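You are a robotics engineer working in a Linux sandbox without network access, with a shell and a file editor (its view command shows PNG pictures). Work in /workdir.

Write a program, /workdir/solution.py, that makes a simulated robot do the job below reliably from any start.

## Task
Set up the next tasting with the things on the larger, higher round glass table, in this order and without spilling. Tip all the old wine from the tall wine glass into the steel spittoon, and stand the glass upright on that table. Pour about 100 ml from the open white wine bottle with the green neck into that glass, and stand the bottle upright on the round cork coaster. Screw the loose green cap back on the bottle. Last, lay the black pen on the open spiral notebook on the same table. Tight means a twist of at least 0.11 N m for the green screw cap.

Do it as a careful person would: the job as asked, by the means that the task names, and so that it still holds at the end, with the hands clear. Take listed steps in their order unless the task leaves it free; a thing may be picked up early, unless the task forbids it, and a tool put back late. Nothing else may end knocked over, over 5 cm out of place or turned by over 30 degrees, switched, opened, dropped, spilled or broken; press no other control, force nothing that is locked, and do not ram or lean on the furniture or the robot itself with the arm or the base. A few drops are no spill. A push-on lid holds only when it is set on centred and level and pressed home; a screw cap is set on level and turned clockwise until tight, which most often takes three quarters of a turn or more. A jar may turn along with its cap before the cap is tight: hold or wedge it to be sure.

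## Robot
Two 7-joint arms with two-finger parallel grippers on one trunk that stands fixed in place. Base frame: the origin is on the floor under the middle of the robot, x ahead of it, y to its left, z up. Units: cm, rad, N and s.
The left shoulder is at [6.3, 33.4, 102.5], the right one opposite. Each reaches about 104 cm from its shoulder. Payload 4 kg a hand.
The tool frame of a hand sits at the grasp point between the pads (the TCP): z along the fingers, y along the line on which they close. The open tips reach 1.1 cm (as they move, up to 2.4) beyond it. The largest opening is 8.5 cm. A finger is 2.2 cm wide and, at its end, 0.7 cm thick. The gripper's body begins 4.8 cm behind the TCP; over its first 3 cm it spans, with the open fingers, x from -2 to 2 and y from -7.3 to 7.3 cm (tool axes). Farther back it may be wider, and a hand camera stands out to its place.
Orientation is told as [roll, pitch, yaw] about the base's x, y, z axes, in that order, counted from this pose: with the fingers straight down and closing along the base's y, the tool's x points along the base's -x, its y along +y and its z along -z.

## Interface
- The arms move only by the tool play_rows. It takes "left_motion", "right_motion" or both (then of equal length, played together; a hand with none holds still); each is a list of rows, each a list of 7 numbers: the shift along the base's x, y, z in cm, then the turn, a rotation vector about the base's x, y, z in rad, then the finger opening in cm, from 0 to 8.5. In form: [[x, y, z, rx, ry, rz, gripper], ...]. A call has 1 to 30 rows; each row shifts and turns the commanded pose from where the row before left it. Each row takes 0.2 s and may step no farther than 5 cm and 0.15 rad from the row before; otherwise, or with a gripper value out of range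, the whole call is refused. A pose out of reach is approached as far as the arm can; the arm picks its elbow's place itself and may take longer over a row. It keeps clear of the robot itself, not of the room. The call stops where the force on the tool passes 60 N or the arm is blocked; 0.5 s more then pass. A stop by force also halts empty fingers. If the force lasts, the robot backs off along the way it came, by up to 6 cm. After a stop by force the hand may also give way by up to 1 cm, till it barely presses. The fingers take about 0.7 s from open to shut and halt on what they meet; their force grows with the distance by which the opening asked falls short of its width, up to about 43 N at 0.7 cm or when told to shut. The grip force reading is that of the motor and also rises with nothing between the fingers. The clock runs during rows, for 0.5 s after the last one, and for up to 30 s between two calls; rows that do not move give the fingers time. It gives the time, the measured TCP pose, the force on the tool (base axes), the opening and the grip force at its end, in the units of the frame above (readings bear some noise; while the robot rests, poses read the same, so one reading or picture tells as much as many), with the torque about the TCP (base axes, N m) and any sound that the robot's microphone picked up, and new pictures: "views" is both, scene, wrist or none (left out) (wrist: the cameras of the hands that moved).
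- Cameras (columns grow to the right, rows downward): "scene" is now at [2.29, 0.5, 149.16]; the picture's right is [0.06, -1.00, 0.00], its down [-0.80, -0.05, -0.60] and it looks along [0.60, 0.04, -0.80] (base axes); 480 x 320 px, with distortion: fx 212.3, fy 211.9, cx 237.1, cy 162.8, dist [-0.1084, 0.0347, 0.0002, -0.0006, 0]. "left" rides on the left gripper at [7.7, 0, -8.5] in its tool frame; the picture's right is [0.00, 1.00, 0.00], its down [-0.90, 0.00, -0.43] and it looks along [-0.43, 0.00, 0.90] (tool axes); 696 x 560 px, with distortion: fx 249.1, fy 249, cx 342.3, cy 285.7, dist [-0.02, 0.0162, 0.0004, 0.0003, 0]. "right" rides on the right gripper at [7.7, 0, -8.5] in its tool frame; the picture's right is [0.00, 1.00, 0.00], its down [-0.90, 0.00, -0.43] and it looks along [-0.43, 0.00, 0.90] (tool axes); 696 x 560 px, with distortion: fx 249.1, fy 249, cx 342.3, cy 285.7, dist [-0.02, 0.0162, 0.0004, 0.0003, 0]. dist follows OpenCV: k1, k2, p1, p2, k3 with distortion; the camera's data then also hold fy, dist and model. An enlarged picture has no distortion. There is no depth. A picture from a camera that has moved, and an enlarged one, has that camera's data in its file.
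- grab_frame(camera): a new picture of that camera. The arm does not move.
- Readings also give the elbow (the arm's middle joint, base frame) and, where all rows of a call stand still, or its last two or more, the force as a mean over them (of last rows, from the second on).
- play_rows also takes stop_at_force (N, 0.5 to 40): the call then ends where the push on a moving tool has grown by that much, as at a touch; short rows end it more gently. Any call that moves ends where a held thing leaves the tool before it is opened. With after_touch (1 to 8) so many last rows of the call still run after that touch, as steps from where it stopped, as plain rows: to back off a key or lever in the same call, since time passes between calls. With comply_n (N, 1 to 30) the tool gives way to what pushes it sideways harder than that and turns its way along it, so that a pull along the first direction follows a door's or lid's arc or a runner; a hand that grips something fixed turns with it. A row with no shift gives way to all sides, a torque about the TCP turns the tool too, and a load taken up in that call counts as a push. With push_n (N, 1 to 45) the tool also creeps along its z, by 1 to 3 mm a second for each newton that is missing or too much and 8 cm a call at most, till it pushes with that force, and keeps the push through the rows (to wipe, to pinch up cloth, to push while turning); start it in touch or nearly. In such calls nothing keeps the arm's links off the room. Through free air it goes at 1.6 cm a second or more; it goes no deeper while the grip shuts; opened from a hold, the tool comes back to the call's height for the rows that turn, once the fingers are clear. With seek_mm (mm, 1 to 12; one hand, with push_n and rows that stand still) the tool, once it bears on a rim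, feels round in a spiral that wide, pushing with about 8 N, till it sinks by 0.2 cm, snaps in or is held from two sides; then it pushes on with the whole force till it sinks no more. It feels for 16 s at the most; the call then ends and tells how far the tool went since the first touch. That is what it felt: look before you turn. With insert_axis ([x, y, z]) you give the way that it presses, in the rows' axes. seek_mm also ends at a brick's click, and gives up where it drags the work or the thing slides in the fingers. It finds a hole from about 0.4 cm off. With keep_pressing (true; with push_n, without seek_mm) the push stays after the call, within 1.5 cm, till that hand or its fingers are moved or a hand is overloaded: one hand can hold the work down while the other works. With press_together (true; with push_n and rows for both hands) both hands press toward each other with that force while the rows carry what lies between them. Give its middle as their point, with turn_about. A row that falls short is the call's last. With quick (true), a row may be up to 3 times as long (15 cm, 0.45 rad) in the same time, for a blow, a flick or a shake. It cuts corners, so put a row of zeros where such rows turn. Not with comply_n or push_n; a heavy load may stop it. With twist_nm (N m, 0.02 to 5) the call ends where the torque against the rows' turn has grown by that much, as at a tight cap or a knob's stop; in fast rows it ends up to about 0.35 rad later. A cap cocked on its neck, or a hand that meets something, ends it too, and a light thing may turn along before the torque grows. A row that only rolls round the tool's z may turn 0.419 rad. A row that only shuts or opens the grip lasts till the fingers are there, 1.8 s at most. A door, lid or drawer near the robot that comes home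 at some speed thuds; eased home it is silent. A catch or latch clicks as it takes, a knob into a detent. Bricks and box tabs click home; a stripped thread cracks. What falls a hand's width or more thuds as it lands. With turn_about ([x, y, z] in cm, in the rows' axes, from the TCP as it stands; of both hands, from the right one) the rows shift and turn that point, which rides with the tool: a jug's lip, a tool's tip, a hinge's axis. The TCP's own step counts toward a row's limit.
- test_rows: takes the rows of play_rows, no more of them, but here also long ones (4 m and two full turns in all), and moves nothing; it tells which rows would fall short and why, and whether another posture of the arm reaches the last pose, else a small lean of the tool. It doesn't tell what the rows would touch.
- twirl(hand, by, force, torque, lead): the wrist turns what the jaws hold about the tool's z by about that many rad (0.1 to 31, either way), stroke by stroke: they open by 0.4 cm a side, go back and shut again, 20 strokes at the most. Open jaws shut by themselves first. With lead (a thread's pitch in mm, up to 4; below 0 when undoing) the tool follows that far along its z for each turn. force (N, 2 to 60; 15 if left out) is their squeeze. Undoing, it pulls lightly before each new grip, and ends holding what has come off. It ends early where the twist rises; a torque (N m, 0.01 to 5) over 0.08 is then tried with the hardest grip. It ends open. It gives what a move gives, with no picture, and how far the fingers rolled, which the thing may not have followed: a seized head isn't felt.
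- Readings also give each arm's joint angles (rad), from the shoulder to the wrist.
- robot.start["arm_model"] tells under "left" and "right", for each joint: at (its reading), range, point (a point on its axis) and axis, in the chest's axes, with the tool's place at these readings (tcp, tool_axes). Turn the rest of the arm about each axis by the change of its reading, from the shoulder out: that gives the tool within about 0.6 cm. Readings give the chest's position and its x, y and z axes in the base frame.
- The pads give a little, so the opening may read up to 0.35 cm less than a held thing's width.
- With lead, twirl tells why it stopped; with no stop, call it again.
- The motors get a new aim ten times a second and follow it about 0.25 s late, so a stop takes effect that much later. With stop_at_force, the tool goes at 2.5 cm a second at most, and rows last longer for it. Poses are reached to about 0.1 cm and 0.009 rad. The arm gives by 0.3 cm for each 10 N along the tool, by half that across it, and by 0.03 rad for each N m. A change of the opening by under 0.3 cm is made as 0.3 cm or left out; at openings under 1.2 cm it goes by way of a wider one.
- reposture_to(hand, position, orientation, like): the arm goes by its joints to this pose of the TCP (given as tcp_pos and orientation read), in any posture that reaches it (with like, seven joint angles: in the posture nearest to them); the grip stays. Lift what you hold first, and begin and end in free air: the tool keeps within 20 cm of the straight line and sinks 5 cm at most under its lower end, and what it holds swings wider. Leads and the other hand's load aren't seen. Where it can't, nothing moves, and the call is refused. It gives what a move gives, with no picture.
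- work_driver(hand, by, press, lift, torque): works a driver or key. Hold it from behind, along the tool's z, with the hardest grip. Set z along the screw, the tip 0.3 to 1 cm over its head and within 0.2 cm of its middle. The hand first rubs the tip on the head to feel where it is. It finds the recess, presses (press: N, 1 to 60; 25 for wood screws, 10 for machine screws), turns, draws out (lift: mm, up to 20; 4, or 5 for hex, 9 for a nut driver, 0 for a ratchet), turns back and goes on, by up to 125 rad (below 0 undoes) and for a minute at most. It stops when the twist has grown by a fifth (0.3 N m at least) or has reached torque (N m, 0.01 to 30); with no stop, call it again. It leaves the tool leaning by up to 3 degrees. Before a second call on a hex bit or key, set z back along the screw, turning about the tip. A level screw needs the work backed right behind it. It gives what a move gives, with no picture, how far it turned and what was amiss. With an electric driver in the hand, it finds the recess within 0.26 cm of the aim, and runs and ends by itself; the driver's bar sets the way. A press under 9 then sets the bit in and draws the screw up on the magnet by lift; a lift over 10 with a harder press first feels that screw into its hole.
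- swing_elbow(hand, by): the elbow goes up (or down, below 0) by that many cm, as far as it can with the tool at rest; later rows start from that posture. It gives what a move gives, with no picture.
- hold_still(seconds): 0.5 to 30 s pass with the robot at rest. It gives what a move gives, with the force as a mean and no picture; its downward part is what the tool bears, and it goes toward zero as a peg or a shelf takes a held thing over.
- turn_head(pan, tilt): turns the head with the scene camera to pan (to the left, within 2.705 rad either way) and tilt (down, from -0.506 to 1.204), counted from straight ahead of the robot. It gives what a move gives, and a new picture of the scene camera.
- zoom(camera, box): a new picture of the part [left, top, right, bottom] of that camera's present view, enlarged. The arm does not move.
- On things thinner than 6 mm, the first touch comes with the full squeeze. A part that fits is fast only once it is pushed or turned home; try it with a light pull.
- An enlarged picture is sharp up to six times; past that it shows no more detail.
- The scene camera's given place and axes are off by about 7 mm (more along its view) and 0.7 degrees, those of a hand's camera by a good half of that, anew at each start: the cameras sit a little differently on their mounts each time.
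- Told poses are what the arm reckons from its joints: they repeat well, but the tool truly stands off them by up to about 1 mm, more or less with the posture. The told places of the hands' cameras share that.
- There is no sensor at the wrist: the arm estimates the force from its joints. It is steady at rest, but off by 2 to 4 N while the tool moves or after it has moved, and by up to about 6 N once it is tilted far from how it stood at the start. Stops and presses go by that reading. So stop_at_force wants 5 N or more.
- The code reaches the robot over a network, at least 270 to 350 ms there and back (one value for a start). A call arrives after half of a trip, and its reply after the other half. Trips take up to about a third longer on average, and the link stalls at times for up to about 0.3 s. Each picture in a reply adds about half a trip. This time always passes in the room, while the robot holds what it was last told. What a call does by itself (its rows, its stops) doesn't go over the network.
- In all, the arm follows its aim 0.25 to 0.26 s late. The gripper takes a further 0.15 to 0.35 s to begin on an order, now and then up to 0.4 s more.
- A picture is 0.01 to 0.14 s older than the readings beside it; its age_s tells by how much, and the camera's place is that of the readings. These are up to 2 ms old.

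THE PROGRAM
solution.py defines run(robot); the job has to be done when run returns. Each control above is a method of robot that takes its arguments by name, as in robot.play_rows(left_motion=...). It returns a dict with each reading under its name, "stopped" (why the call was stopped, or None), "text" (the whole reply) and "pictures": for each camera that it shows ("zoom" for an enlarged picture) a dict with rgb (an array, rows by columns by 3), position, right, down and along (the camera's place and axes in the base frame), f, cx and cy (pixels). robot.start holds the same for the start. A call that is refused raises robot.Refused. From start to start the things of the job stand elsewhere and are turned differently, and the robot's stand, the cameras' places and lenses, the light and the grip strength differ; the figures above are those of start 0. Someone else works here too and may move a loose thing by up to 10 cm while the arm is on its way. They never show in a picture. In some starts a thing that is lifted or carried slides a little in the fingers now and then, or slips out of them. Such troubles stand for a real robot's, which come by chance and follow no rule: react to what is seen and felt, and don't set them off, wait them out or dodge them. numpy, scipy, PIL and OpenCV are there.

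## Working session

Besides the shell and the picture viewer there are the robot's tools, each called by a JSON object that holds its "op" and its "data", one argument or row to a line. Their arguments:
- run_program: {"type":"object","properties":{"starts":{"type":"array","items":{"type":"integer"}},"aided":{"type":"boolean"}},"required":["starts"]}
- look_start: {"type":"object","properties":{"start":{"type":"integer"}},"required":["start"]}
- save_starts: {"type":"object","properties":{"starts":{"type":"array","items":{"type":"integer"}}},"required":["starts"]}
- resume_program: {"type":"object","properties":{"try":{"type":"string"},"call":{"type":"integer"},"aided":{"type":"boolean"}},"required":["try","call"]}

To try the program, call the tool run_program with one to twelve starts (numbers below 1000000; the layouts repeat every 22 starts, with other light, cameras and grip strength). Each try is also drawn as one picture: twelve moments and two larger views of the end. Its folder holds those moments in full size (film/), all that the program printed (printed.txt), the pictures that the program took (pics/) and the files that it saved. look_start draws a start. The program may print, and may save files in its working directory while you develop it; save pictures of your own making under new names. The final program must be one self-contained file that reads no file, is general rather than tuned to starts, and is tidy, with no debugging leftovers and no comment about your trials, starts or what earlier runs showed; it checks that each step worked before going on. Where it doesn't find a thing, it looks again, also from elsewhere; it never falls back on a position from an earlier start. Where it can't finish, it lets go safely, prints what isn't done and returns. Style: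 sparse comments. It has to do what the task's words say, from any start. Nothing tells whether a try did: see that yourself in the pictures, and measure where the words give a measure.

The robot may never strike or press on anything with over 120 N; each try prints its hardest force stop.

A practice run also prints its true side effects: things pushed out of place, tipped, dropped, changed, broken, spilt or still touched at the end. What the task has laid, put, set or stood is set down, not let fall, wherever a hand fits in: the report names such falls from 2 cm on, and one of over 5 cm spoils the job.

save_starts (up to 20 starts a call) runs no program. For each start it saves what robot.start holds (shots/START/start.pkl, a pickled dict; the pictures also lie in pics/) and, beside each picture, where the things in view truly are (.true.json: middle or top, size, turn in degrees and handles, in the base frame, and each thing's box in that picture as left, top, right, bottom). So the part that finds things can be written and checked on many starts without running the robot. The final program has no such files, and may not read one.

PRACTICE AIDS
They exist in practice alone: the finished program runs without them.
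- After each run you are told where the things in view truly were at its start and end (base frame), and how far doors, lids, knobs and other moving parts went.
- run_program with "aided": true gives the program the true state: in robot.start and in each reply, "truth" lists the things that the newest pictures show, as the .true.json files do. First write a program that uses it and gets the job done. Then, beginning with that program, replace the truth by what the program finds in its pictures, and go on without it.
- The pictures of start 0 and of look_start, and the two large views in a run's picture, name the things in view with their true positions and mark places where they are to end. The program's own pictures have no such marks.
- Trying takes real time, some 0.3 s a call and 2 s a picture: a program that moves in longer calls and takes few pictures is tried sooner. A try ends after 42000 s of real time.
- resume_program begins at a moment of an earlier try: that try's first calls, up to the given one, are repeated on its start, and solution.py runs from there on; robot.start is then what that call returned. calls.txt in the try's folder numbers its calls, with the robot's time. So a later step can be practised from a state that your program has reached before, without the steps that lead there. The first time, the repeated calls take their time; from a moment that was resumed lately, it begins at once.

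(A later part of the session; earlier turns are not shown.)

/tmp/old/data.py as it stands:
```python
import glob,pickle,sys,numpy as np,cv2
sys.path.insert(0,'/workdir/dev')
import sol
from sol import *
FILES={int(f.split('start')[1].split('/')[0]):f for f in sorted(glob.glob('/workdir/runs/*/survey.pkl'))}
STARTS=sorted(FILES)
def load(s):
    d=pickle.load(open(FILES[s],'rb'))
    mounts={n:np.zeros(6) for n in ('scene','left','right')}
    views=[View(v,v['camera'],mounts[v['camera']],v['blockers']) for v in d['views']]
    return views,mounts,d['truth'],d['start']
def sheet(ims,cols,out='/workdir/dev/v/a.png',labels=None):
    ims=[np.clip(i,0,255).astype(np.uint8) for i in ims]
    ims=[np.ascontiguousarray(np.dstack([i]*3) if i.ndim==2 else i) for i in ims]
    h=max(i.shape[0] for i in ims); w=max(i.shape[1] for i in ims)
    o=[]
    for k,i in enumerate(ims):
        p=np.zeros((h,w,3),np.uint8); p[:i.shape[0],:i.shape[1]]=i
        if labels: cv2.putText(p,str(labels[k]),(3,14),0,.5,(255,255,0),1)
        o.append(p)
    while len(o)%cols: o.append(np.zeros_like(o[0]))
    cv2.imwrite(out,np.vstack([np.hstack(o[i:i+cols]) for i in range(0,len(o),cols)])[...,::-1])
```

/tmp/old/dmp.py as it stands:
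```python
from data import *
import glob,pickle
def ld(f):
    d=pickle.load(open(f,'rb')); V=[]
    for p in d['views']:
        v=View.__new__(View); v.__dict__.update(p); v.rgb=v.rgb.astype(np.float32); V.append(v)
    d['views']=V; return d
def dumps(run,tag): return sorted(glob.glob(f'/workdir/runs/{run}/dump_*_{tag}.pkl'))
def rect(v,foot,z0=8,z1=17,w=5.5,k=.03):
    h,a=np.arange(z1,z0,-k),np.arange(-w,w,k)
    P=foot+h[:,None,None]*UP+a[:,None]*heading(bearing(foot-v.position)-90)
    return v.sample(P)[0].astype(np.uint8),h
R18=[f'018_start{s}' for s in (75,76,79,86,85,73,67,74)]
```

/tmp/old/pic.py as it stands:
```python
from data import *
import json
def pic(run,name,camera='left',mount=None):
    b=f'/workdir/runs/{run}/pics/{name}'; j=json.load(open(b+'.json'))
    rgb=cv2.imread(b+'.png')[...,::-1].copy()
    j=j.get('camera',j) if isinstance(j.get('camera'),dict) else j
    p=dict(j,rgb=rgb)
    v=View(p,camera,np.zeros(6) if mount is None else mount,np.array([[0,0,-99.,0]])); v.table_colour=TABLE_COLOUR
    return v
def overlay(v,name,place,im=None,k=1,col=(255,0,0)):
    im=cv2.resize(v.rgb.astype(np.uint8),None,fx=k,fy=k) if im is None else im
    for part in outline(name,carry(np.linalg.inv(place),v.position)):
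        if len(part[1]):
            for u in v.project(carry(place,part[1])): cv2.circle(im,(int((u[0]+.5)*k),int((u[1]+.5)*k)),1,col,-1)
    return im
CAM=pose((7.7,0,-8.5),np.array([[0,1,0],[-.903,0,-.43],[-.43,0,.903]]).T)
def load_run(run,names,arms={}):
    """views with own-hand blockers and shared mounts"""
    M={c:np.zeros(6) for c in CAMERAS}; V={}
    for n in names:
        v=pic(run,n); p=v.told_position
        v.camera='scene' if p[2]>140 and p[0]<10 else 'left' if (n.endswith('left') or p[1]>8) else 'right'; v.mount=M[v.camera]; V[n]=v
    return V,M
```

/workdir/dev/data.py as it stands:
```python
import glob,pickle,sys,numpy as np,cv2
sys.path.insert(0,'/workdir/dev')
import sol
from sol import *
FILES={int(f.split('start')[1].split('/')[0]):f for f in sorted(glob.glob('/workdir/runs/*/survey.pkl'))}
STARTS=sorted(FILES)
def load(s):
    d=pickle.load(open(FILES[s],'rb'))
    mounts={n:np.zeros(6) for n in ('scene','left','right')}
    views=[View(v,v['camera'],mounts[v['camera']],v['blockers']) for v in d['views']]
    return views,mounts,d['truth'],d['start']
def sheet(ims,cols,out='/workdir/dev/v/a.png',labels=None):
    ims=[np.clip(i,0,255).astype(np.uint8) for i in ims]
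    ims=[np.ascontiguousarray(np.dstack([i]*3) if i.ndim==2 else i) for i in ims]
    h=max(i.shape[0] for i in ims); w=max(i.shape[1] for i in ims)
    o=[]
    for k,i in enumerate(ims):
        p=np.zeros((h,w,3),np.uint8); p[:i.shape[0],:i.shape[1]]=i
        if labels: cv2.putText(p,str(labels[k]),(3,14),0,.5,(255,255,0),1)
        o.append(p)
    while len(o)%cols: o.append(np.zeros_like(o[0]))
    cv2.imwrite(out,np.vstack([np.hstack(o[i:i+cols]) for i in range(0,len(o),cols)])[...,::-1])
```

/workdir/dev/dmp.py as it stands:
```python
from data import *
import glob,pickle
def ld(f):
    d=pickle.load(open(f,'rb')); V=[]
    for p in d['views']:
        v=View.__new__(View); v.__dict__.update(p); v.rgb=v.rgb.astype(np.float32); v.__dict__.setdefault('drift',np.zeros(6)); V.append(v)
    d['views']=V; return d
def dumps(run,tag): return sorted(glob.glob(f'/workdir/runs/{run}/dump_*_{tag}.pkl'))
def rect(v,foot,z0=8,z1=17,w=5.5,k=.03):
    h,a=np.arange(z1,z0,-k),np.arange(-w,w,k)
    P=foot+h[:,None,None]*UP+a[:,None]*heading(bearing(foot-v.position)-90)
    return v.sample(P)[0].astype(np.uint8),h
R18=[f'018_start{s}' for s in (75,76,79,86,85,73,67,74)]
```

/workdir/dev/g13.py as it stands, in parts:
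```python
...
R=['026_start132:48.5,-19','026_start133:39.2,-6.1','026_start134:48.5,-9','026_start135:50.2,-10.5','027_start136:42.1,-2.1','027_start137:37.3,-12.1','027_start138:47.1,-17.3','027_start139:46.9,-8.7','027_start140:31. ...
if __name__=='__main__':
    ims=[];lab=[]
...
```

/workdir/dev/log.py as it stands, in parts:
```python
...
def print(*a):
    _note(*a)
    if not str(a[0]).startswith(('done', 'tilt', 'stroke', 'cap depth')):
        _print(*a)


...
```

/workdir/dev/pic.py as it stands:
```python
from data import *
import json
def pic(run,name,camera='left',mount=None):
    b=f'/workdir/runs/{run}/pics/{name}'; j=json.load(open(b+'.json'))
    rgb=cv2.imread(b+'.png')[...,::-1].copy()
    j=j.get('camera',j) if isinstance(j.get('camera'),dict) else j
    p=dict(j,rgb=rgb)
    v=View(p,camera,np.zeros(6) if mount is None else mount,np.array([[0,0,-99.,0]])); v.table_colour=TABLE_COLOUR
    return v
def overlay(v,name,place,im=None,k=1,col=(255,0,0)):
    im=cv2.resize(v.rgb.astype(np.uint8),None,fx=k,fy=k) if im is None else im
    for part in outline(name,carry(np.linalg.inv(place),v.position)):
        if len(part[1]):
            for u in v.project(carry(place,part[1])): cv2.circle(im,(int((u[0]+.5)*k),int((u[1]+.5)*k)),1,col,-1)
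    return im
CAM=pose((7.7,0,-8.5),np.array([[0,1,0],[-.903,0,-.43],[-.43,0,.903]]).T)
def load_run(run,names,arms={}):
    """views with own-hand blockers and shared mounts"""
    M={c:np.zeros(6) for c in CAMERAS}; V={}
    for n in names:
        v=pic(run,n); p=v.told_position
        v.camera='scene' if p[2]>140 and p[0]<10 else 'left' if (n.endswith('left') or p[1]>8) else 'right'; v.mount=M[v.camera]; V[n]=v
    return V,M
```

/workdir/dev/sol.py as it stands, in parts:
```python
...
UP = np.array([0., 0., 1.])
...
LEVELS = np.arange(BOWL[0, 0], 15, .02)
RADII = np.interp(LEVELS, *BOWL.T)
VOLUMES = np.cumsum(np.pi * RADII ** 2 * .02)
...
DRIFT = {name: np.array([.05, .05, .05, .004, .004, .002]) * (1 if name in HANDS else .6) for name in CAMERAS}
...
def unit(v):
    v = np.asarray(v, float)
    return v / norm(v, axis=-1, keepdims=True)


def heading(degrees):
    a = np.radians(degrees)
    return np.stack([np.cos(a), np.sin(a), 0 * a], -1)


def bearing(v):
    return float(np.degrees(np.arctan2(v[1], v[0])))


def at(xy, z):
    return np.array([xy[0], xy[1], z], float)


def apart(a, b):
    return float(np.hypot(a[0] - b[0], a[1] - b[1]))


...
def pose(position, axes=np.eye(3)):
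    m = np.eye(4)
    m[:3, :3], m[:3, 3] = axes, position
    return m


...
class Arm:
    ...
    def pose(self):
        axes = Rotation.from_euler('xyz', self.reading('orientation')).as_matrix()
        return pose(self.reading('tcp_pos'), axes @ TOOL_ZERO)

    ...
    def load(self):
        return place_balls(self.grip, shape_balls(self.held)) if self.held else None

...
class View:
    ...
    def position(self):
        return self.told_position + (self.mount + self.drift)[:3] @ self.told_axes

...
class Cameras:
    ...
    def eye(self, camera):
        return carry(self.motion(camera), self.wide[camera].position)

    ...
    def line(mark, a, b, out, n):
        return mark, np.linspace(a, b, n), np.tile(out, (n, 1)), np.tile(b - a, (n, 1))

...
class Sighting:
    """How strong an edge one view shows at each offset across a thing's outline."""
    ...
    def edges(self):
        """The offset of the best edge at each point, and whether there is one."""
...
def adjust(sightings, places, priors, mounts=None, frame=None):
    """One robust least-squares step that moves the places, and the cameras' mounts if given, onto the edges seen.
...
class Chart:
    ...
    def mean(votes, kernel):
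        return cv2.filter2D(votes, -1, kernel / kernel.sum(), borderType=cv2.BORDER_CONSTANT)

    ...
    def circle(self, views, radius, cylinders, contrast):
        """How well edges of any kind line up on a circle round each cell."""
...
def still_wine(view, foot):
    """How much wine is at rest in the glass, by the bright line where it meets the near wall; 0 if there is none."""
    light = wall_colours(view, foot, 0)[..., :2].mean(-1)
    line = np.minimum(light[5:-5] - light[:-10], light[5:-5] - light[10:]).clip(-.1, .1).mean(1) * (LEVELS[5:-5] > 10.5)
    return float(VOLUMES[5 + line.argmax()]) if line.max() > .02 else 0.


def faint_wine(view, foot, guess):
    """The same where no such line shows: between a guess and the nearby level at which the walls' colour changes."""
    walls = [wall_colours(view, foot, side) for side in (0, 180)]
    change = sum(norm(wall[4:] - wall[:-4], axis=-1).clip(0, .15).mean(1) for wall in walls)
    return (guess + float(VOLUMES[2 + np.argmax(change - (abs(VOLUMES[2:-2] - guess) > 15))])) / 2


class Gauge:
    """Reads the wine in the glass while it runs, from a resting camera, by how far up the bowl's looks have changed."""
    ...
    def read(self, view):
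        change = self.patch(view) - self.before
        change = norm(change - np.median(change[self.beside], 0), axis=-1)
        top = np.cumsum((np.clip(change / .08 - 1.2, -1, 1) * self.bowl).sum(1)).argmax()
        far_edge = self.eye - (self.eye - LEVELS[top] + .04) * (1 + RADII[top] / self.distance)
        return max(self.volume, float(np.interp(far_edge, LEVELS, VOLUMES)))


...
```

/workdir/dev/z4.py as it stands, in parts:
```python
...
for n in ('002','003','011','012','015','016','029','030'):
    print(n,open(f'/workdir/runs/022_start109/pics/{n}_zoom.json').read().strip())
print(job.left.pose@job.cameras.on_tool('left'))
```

View /workdir/dev/v/a.png

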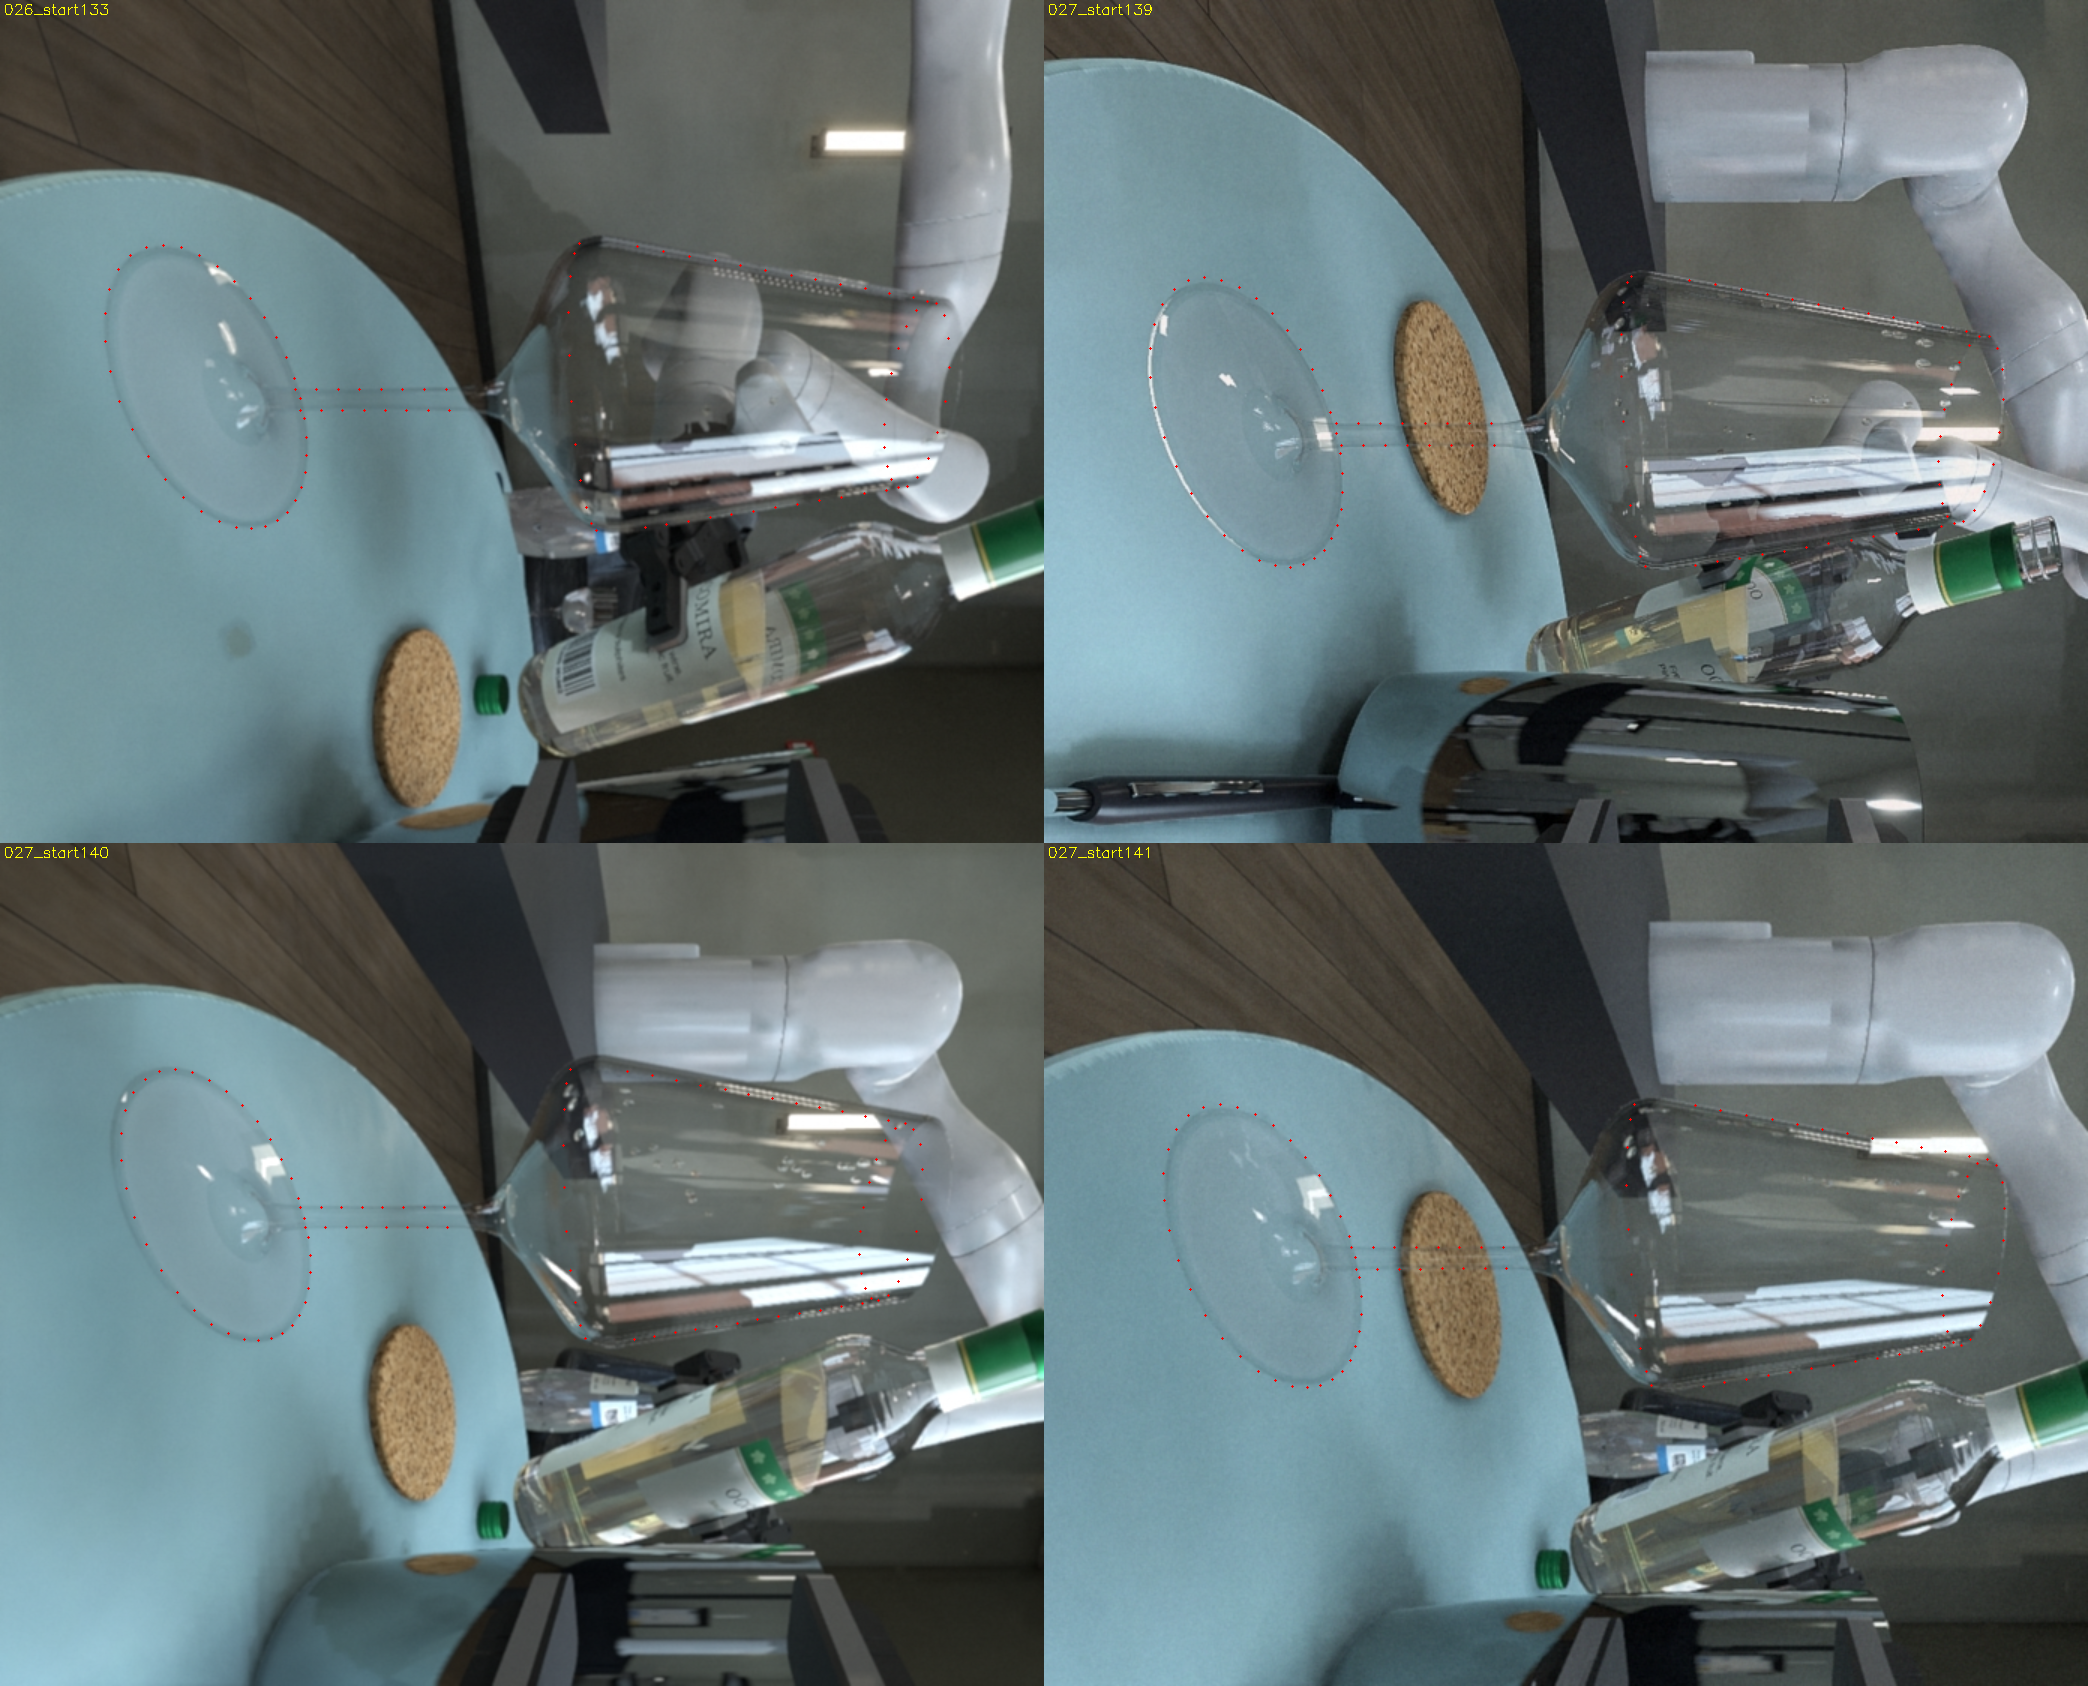

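```bash
cd /workdir/dev && cat > vol.py <<'E'
# usage: vol.py run:x,y ...   level in the last side view of the pour and in later pictures from the same camera pose.
# The camera's error is fitted anew on the whole-glass picture, with the glass at its true place.
from pic import *
from dmp import rect
import os
def sides(run):
    names=sorted(f[:-5] for f in os.listdir(f'/workdir/runs/{run}/pics') if f.endswith(('zoom.json','right.json')))
    J=[json.load(open(f'/workdir/runs/{run}/pics/{n}.json')) for n in names]
    P=np.array([j['position'] for j in J]); F=np.array([j['f'] for j in J])
    cnt=[(norm(P-p,axis=1)<.15).sum()*(79<p[2]<83) for p in P]; p=P[np.argmax(cnt)]
    same=[i for i in range(len(J)) if norm(P[i]-p)<.3]
    f=np.median(F[same]); S=[i for i in same if abs(F[i]-f)<.012*f]
    runs=np.split(S,np.flatnonzero(np.diff([int(names[i][:3]) for i in S])>8)+1); S=max(runs,key=len)
    whole=[i for i in same if i<S[0]][-2]
    return names[whole],[names[i] for i in S],[names[i] for i in same if i>S[-1]]
def setup(a):
    run,xy=a.split(':'); foot=at([float(t) for t in xy.split(',')],66)
    W,S,L=sides(run); w=pic(run,W,'right')
    best=None; sol.DRIFT['right']=np.array([.3,.3,.7,.008,.008,.008])
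    fwd=w.told_axes@unit(foot+12*UP-w.told_position)
    for dx,dy,dz in product((-.35,0,.35),(-.35,0,.35),(-1.2,-.6,0,.6,1.2)):
        w.drift[:]=(*(np.array([dx,dy,0])+dz*fwd),0,0,0)
        P={'glass':pose(foot)}; pr={'glass':(P['glass'],(.03,.03,0,0,0,0))}
        for reach in (.5,.3,.2,.2): adjust([Sighting(w,'glass',P['glass'],reach,())],P,pr)
        s=Sighting(w,'glass',P['glass'],.5,()); o,f=s.edges(); sc=np.mean((f&(abs(o)<.1))[s.part!=2])
        if best is None or sc>best[0]: best=sc,P['glass'],w.drift.copy()
    V=[pic(run,s,'right') for s in S+L]
    for v in V+[w]: v.drift=best[2]
    return run,S,V[:len(S)],best[1][:3,3],w,best[0],L,V[len(S):]
def marked(v,foot,z0=8,z1=17,k=.04):
    im,h=rect(v,foot,z0,z1,5.2,k); im=im.copy(); D=apart(v.position,foot); e=v.position[2]-foot[2]; c=int(5.2/k)
    for vol in (50,80,100,120):
        L=np.interp(vol,VOLUMES,LEVELS); r=np.interp(L,LEVELS,RADII); z=e-(e-L)*D/(D-r); y=int((z1-z)/k)
        cv2.line(im,(c-8,y),(c+8,y),(255,0,0) if vol==100 else (0,255,255),1)
    return im
if __name__=='__main__':
    ims=[];lab=[]
    for a in sys.argv[1:]:
        run,S,V,foot,w,sc,L,VL=setup(a); v=V[-1]; g=Gauge(V[0],foot,0.).read(v)
        late=[(n,x) for n,x in zip(L,VL) if n.endswith('right')][:3]
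        print(run,'fit %.2f'%sc,'line %.0f faint %.0f'%(still_wine(v,foot),faint_wine(v,foot,g)),'later',[round(still_wine(x,foot)) for n,x in late],open(f'/workdir/runs/{run}/printed.txt').read().strip()[-32:])
        ims.append(marked(v,foot)); lab.append(run[4:]+' %.0f'%still_wine(v,foot))
        if late: ims.append(marked(late[-1][1],foot)); lab.append('later %.0f'%still_wine(late[-1][1],foot))
    sheet(ims,min(len(ims),6),labels=lab)
E
python3 vol.py 026_start132:48.5,-19 026_start133:39.2,-6.1 026_start134:48.5,-9 026_start135:50.2,-10.5 027_start136:42.1,-2.1 027_start137:37.3,-12.1 027_start138:47.1,-17.3 027_start139:46.9,-8.7 027_start140:31.1,-10.2 027_start141:31.1,-5.4
```

```text
026_start132 fit 0.62 line 115 faint 113 later [113, 113] , with about 91 ml in the glass.
026_start133 fit 0.77 line 110 faint 109 later [0, 0] , with about 98 ml in the glass.
026_start134 fit 0.71 line 91 faint 95 later [0, 0] , with about 95 ml in the glass.
026_start135 fit 0.73 line 90 faint 90 later [91, 90] , with about 91 ml in the glass.
027_start136 fit 0.81 line 97 faint 93 later [0, 95] , with about 98 ml in the glass.
027_start137 fit 0.67 line 90 faint 89 later [88, 88]  with about 100 ml in the glass.
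027_start138 fit 0.77 line 103 faint 102 later [0, 0]  with about 105 ml in the glass.
027_start139 fit 0.76 line 99 faint 98 later [98, 0]  with about 101 ml in the glass.
027_start140 fit 0.72 line 0 faint 107 later [0, 0]  with about 106 ml in the glass.
027_start141 fit 0.79 line 0 faint 118 later [0, 0]  with about 118 ml in the glass.
```

View /workdir/dev/v/a.png

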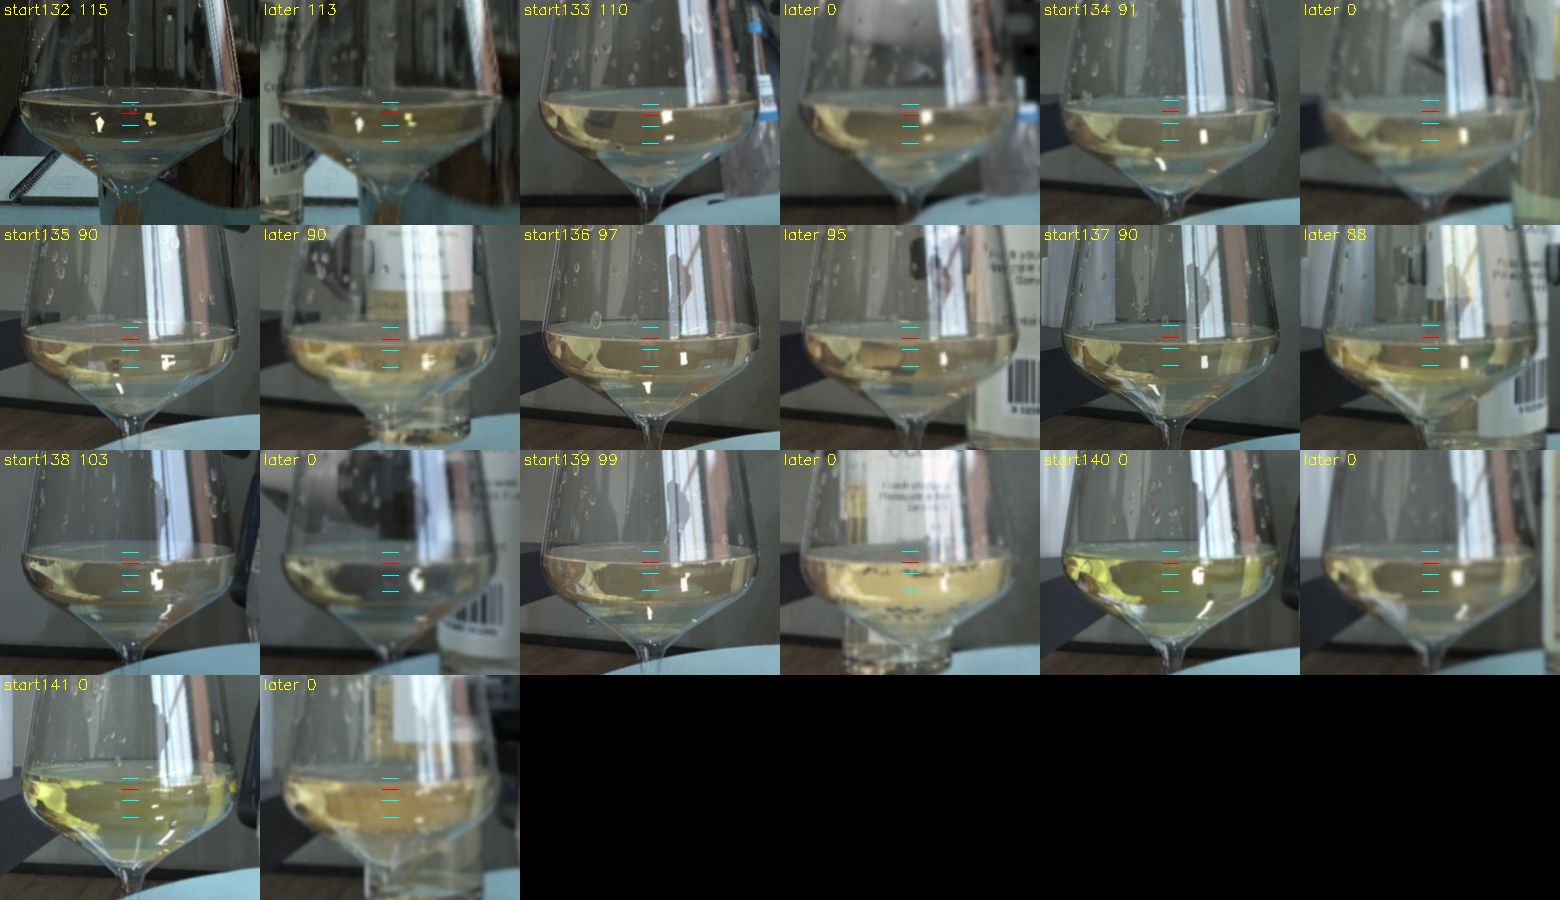

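```bash
cd /workdir/dev && cat > g14.py <<'E'
from vol import *
R=['026_start132:48.5,-19','026_start133:39.2,-6.1','026_start134:48.5,-9','026_start135:50.2,-10.5','027_start136:42.1,-2.1','027_start137:37.3,-12.1','027_start138:47.1,-17.3','027_start139:46.9,-8.7','027_start140:31.1,-10.2','027_start141:31.1,-5.4']
if __name__=='__main__':
    ims=[];lab=[]
    for a in (R[4],R[7],R[9],R[6]):
        run,S,V,foot,w,sc,L,VL=setup(a); v=V[0]; print(run,sc,apart(v.position,foot),v.position[2]-66)
        k=.015; im,h=rect(v,foot,8,15,5,k); im=(255*(im/255.)**.6).astype(np.uint8)
        for z in range(8,16): cv2.line(im,(0,int((15-z)/k)),(12,int((15-z)/k)),(255,0,0)); cv2.putText(im,str(z),(14,int((15-z)/k)+4),0,.4,(255,0,0))
        for x in range(-4,5):
            for z in range(8,16): cv2.circle(im,(int((x+5)/k),int((15-z)/k)),1,(255,0,0),-1)
        ims.append(im); lab.append(run)
    sheet(ims,2,labels=lab)
E
python3 g14.py
```

```text
027_start136 0.8125 22.68874260828565 15.179708488801992
027_start139 0.7604166666666666 22.901870092780168 15.052851863506305
027_start141 0.7916666666666666 22.290779380152056 15.370078641200195
027_start138 0.7708333333333334 23.13076191335001 15.34176514207995
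```

View /workdir/dev/v/a.png

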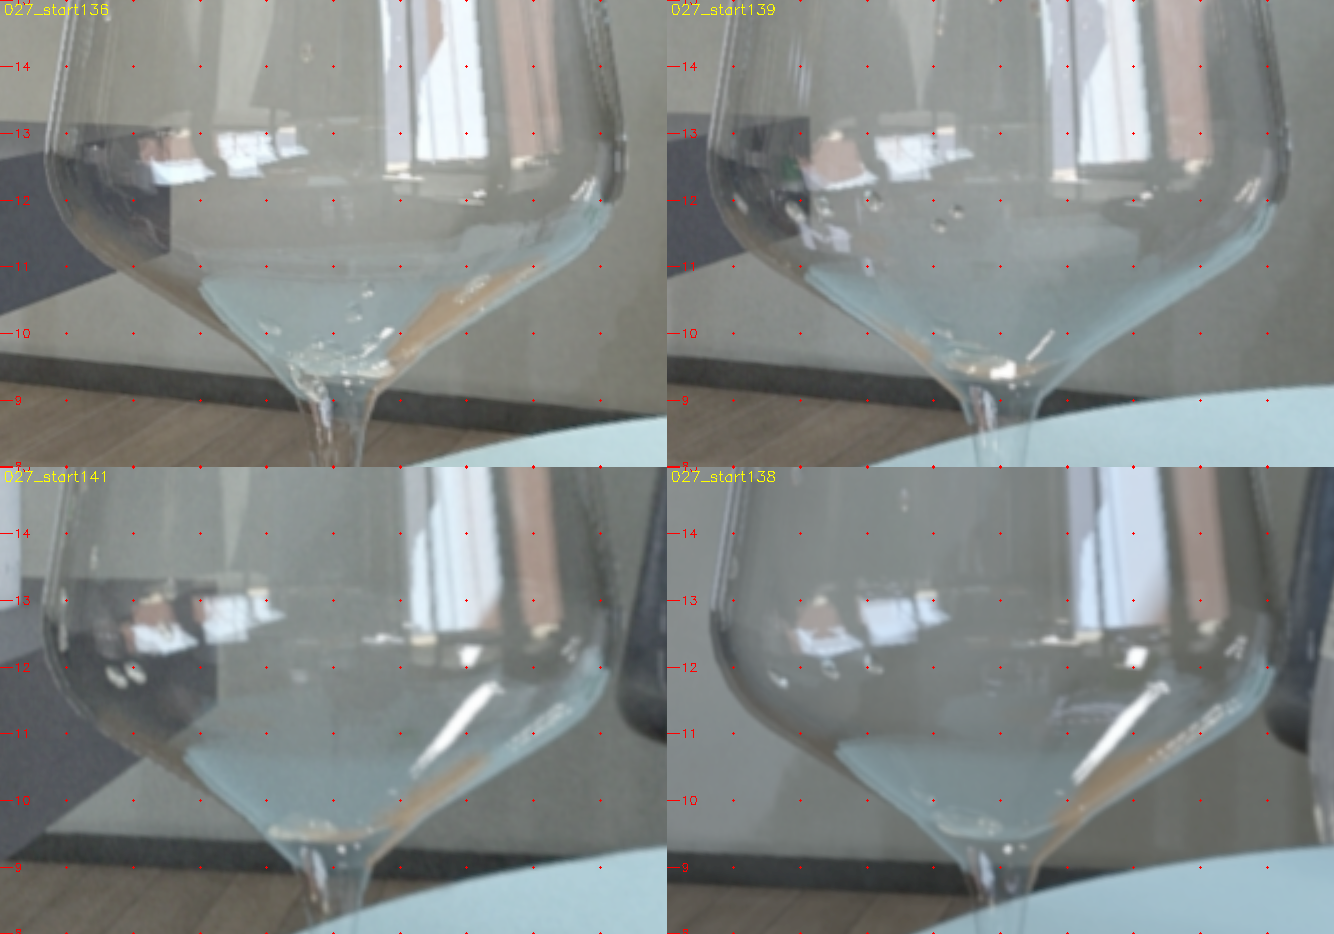

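```bash
cd /workdir/dev && cat > g15.py <<'E'
from g14 import *
import pickle
D=[setup(a) for a in R]; pickle.dump([(d[0],d[3],d[4].drift.copy(),d[5]) for d in D],open('/tmp/fits.pkl','wb'))
old=sol.outline
def walls(eye,r0,z0,r1,z1,n):
    r, z = np.tile(np.linspace((r0, z0), (r1, z1), n), (2, 1)).T
    slope = (r1 - r0) / (z1 - z0)
    cosine = (r - slope * (z - eye[2])) / np.hypot(*eye[:2])
    out = heading(bearing(eye) + np.repeat([-1, 1], n) * np.degrees(np.arccos(cosine.clip(-1, 1))))
    return None, (r[:, None] * out + z[:, None] * UP), out, (slope * out + UP)
sol.outline=lambda name,eye:[walls(eye,1.2,9.65,3.5,11.25,12),walls(eye,4.11,14,2.85,22.3,12)]
np.set_printoptions(linewidth=220,precision=2,suppress=True)
for run,S,V,foot,w,sc,L,VL in D:
    for v in (w,V[0]):
        s=Sighting(v,'glass',pose(foot),.4,()); o,f=s.edges(); k=s.part==0
        o=np.where(f,o,np.nan)[k]
        print(run[-3:],'%.2f'%sc,'med %.2f %.2f'%(np.nanmedian(o[:12]),np.nanmedian(o[12:])),o)
E
python3 g15.py 2>&1 | grep -v Warn
```

```text
132 0.62 med -0.25 -0.33 [-0.1  -0.03 -0.25 -0.26 -0.26 -0.25 -0.25 -0.26 -0.26 -0.22 -0.22  0.25 -0.2  -0.3  -0.14  0.12 -0.08   nan -0.37 -0.36 -0.36 -0.36   nan -0.35]
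132 0.62 med -0.25 -0.37 [-0.11 -0.05 -0.24 -0.27 -0.26 -0.26 -0.25 -0.25 -0.25 -0.04 -0.18  0.25 -0.22 -0.32 -0.17 -0.04 -0.11 -0.38 -0.37 -0.37 -0.37 -0.37 -0.38 -0.37]
133 0.77 med -0.21 -0.22 [-0.15 -0.21 -0.25 -0.27 -0.31 -0.36   nan -0.2  -0.2  -0.19   nan -0.2  -0.16 -0.16 -0.23   nan -0.23 -0.22 -0.22 -0.22 -0.22 -0.24 -0.23 -0.22]
133 0.77 med -0.20 -0.22 [-0.14 -0.21 -0.25 -0.28 -0.31 -0.36 -0.2  -0.19 -0.18 -0.19 -0.18 -0.18 -0.17 -0.15 -0.22 -0.23 -0.23 -0.22 -0.23 -0.22 -0.22 -0.23 -0.22 -0.23]
134 0.71 med 0.02 0.02 [ 0.07  0.17   nan -0.1  -0.13 -0.16 -0.21  0.02 -0.01  0.03  0.03  0.06  0.08  0.02  0.02  0.01  0.02  0.01  0.01  0.03  0.02  0.03  0.03  0.04]
134 0.71 med 0.03 0.02 [ 0.07  0.15  0.28 -0.07 -0.11 -0.14 -0.22 -0.    0.02  0.03  0.05  0.03  0.07  0.02  0.01  0.01  0.01  0.01  0.02  0.02  0.    0.02  0.02  0.04]
135 0.73 med -0.05 -0.06 [ 0.01 -0.04 -0.05  0.08  0.19 -0.14 -0.17 -0.23 -0.06 -0.05 -0.04 -0.03 -0.01  0.13 -0.08 -0.07 -0.07 -0.06 -0.07 -0.07 -0.06 -0.05 -0.05 -0.04]
135 0.73 med -0.05 -0.06 [ 0.01 -0.04 -0.06  0.08  0.19 -0.14 -0.17 -0.21 -0.06 -0.05 -0.03 -0.04 -0.02  0.14 -0.07 -0.08 -0.06 -0.07 -0.06 -0.07 -0.06 -0.06 -0.07 -0.06]
136 0.81 med -0.07 -0.02 [ 0.17 -0.14 -0.18 -0.22 -0.07 -0.07 -0.07 -0.07 -0.08 -0.06 -0.08  0.18  0.06  0.01 -0.01 -0.02 -0.02 -0.02 -0.02 -0.01 -0.02 -0.02 -0.01 -0.01]
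136 0.81 med -0.07 -0.01 [-0.09 -0.14 -0.18 -0.23 -0.28 -0.07 -0.07 -0.07 -0.06 -0.06 -0.07  0.18  0.05  0.   -0.02 -0.01 -0.03 -0.01 -0.02 -0.01 -0.02 -0.02 -0.01 -0.  ]
137 0.67 med 0.03 0.04 [-0.02  0.14 -0.11 -0.16 -0.24  0.02  0.03  0.04  0.03  0.05  0.06  0.03  0.08  0.04  0.03  0.02  0.04  0.04  0.04  0.04  0.03  0.04  0.06  0.06]
137 0.67 med 0.01 0.02 [-0.03 -0.07 -0.13 -0.18 -0.25  0.01  0.02  0.03  0.05  0.02  0.06  0.04  0.06  0.03  0.01  0.01  0.02  0.02  0.02  0.02  0.02  0.02  0.04  0.03]
138 0.77 med -0.05 -0.05 [ 0.01 -0.04 -0.06 -0.08 -0.1  -0.13 -0.16 -0.21 -0.04 -0.03 -0.03 -0.03  0.01 -0.04 -0.05 -0.06 -0.06 -0.05 -0.06 -0.05 -0.05 -0.05 -0.04 -0.04]
138 0.77 med -0.06 -0.06 [ 0.   -0.05 -0.07 -0.09 -0.12 -0.13 -0.17 -0.21 -0.04 -0.04 -0.04 -0.03 -0.   -0.03 -0.06 -0.06 -0.06 -0.06 -0.06 -0.06 -0.06 -0.05 -0.04 -0.04]
139 0.76 med -0.01 0.01 [ 0.21  0.32  0.   -0.   -0.03 -0.03 -0.04 -0.06 -0.07 -0.08  0.03  0.03  0.06  0.02 -0.    0.01  0.    0.    0.01  0.   -0.    0.    0.02  0.01]
139 0.76 med -0.02 -0.00 [ 0.19  0.02 -0.   -0.01 -0.03 -0.03 -0.04 -0.05 -0.07 -0.1   0.02  0.03  0.05  0.01 -0.   -0.   -0.    0.   -0.   -0.   -0.01  0.01  0.    0.01]
140 0.72 med -0.07 -0.04 [-0.07 -0.12 -0.14 -0.18 -0.22   nan -0.08 -0.03 -0.02 -0.03 -0.02 -0.04  0.01 -0.03 -0.05 -0.05 -0.04 -0.04 -0.04 -0.04 -0.05 -0.05 -0.03 -0.03]
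140 0.72 med -0.08 -0.05 [-0.08 -0.13 -0.15 -0.18 -0.22 -0.3  -0.08 -0.02 -0.05 -0.04 -0.03 -0.04  0.01 -0.03 -0.05 -0.06 -0.05 -0.05 -0.05 -0.05 -0.05 -0.04 -0.03 -0.03]
141 0.79 med -0.05 -0.03 [-0.   -0.06 -0.1  -0.12 -0.14 -0.2  -0.26 -0.04 -0.04  0.01  0.01  0.03  0.02 -0.02 -0.03 -0.04 -0.04 -0.04 -0.03 -0.04 -0.04 -0.02 -0.02 -0.02]
141 0.79 med -0.06 -0.04 [-0.01 -0.07 -0.1  -0.13 -0.15 -0.21 -0.27 -0.04 -0.05  0.    0.01  0.01  0.01 -0.02 -0.05 -0.05 -0.05 -0.05 -0.04 -0.04 -0.04 -0.03 -0.03 -0.03]
```

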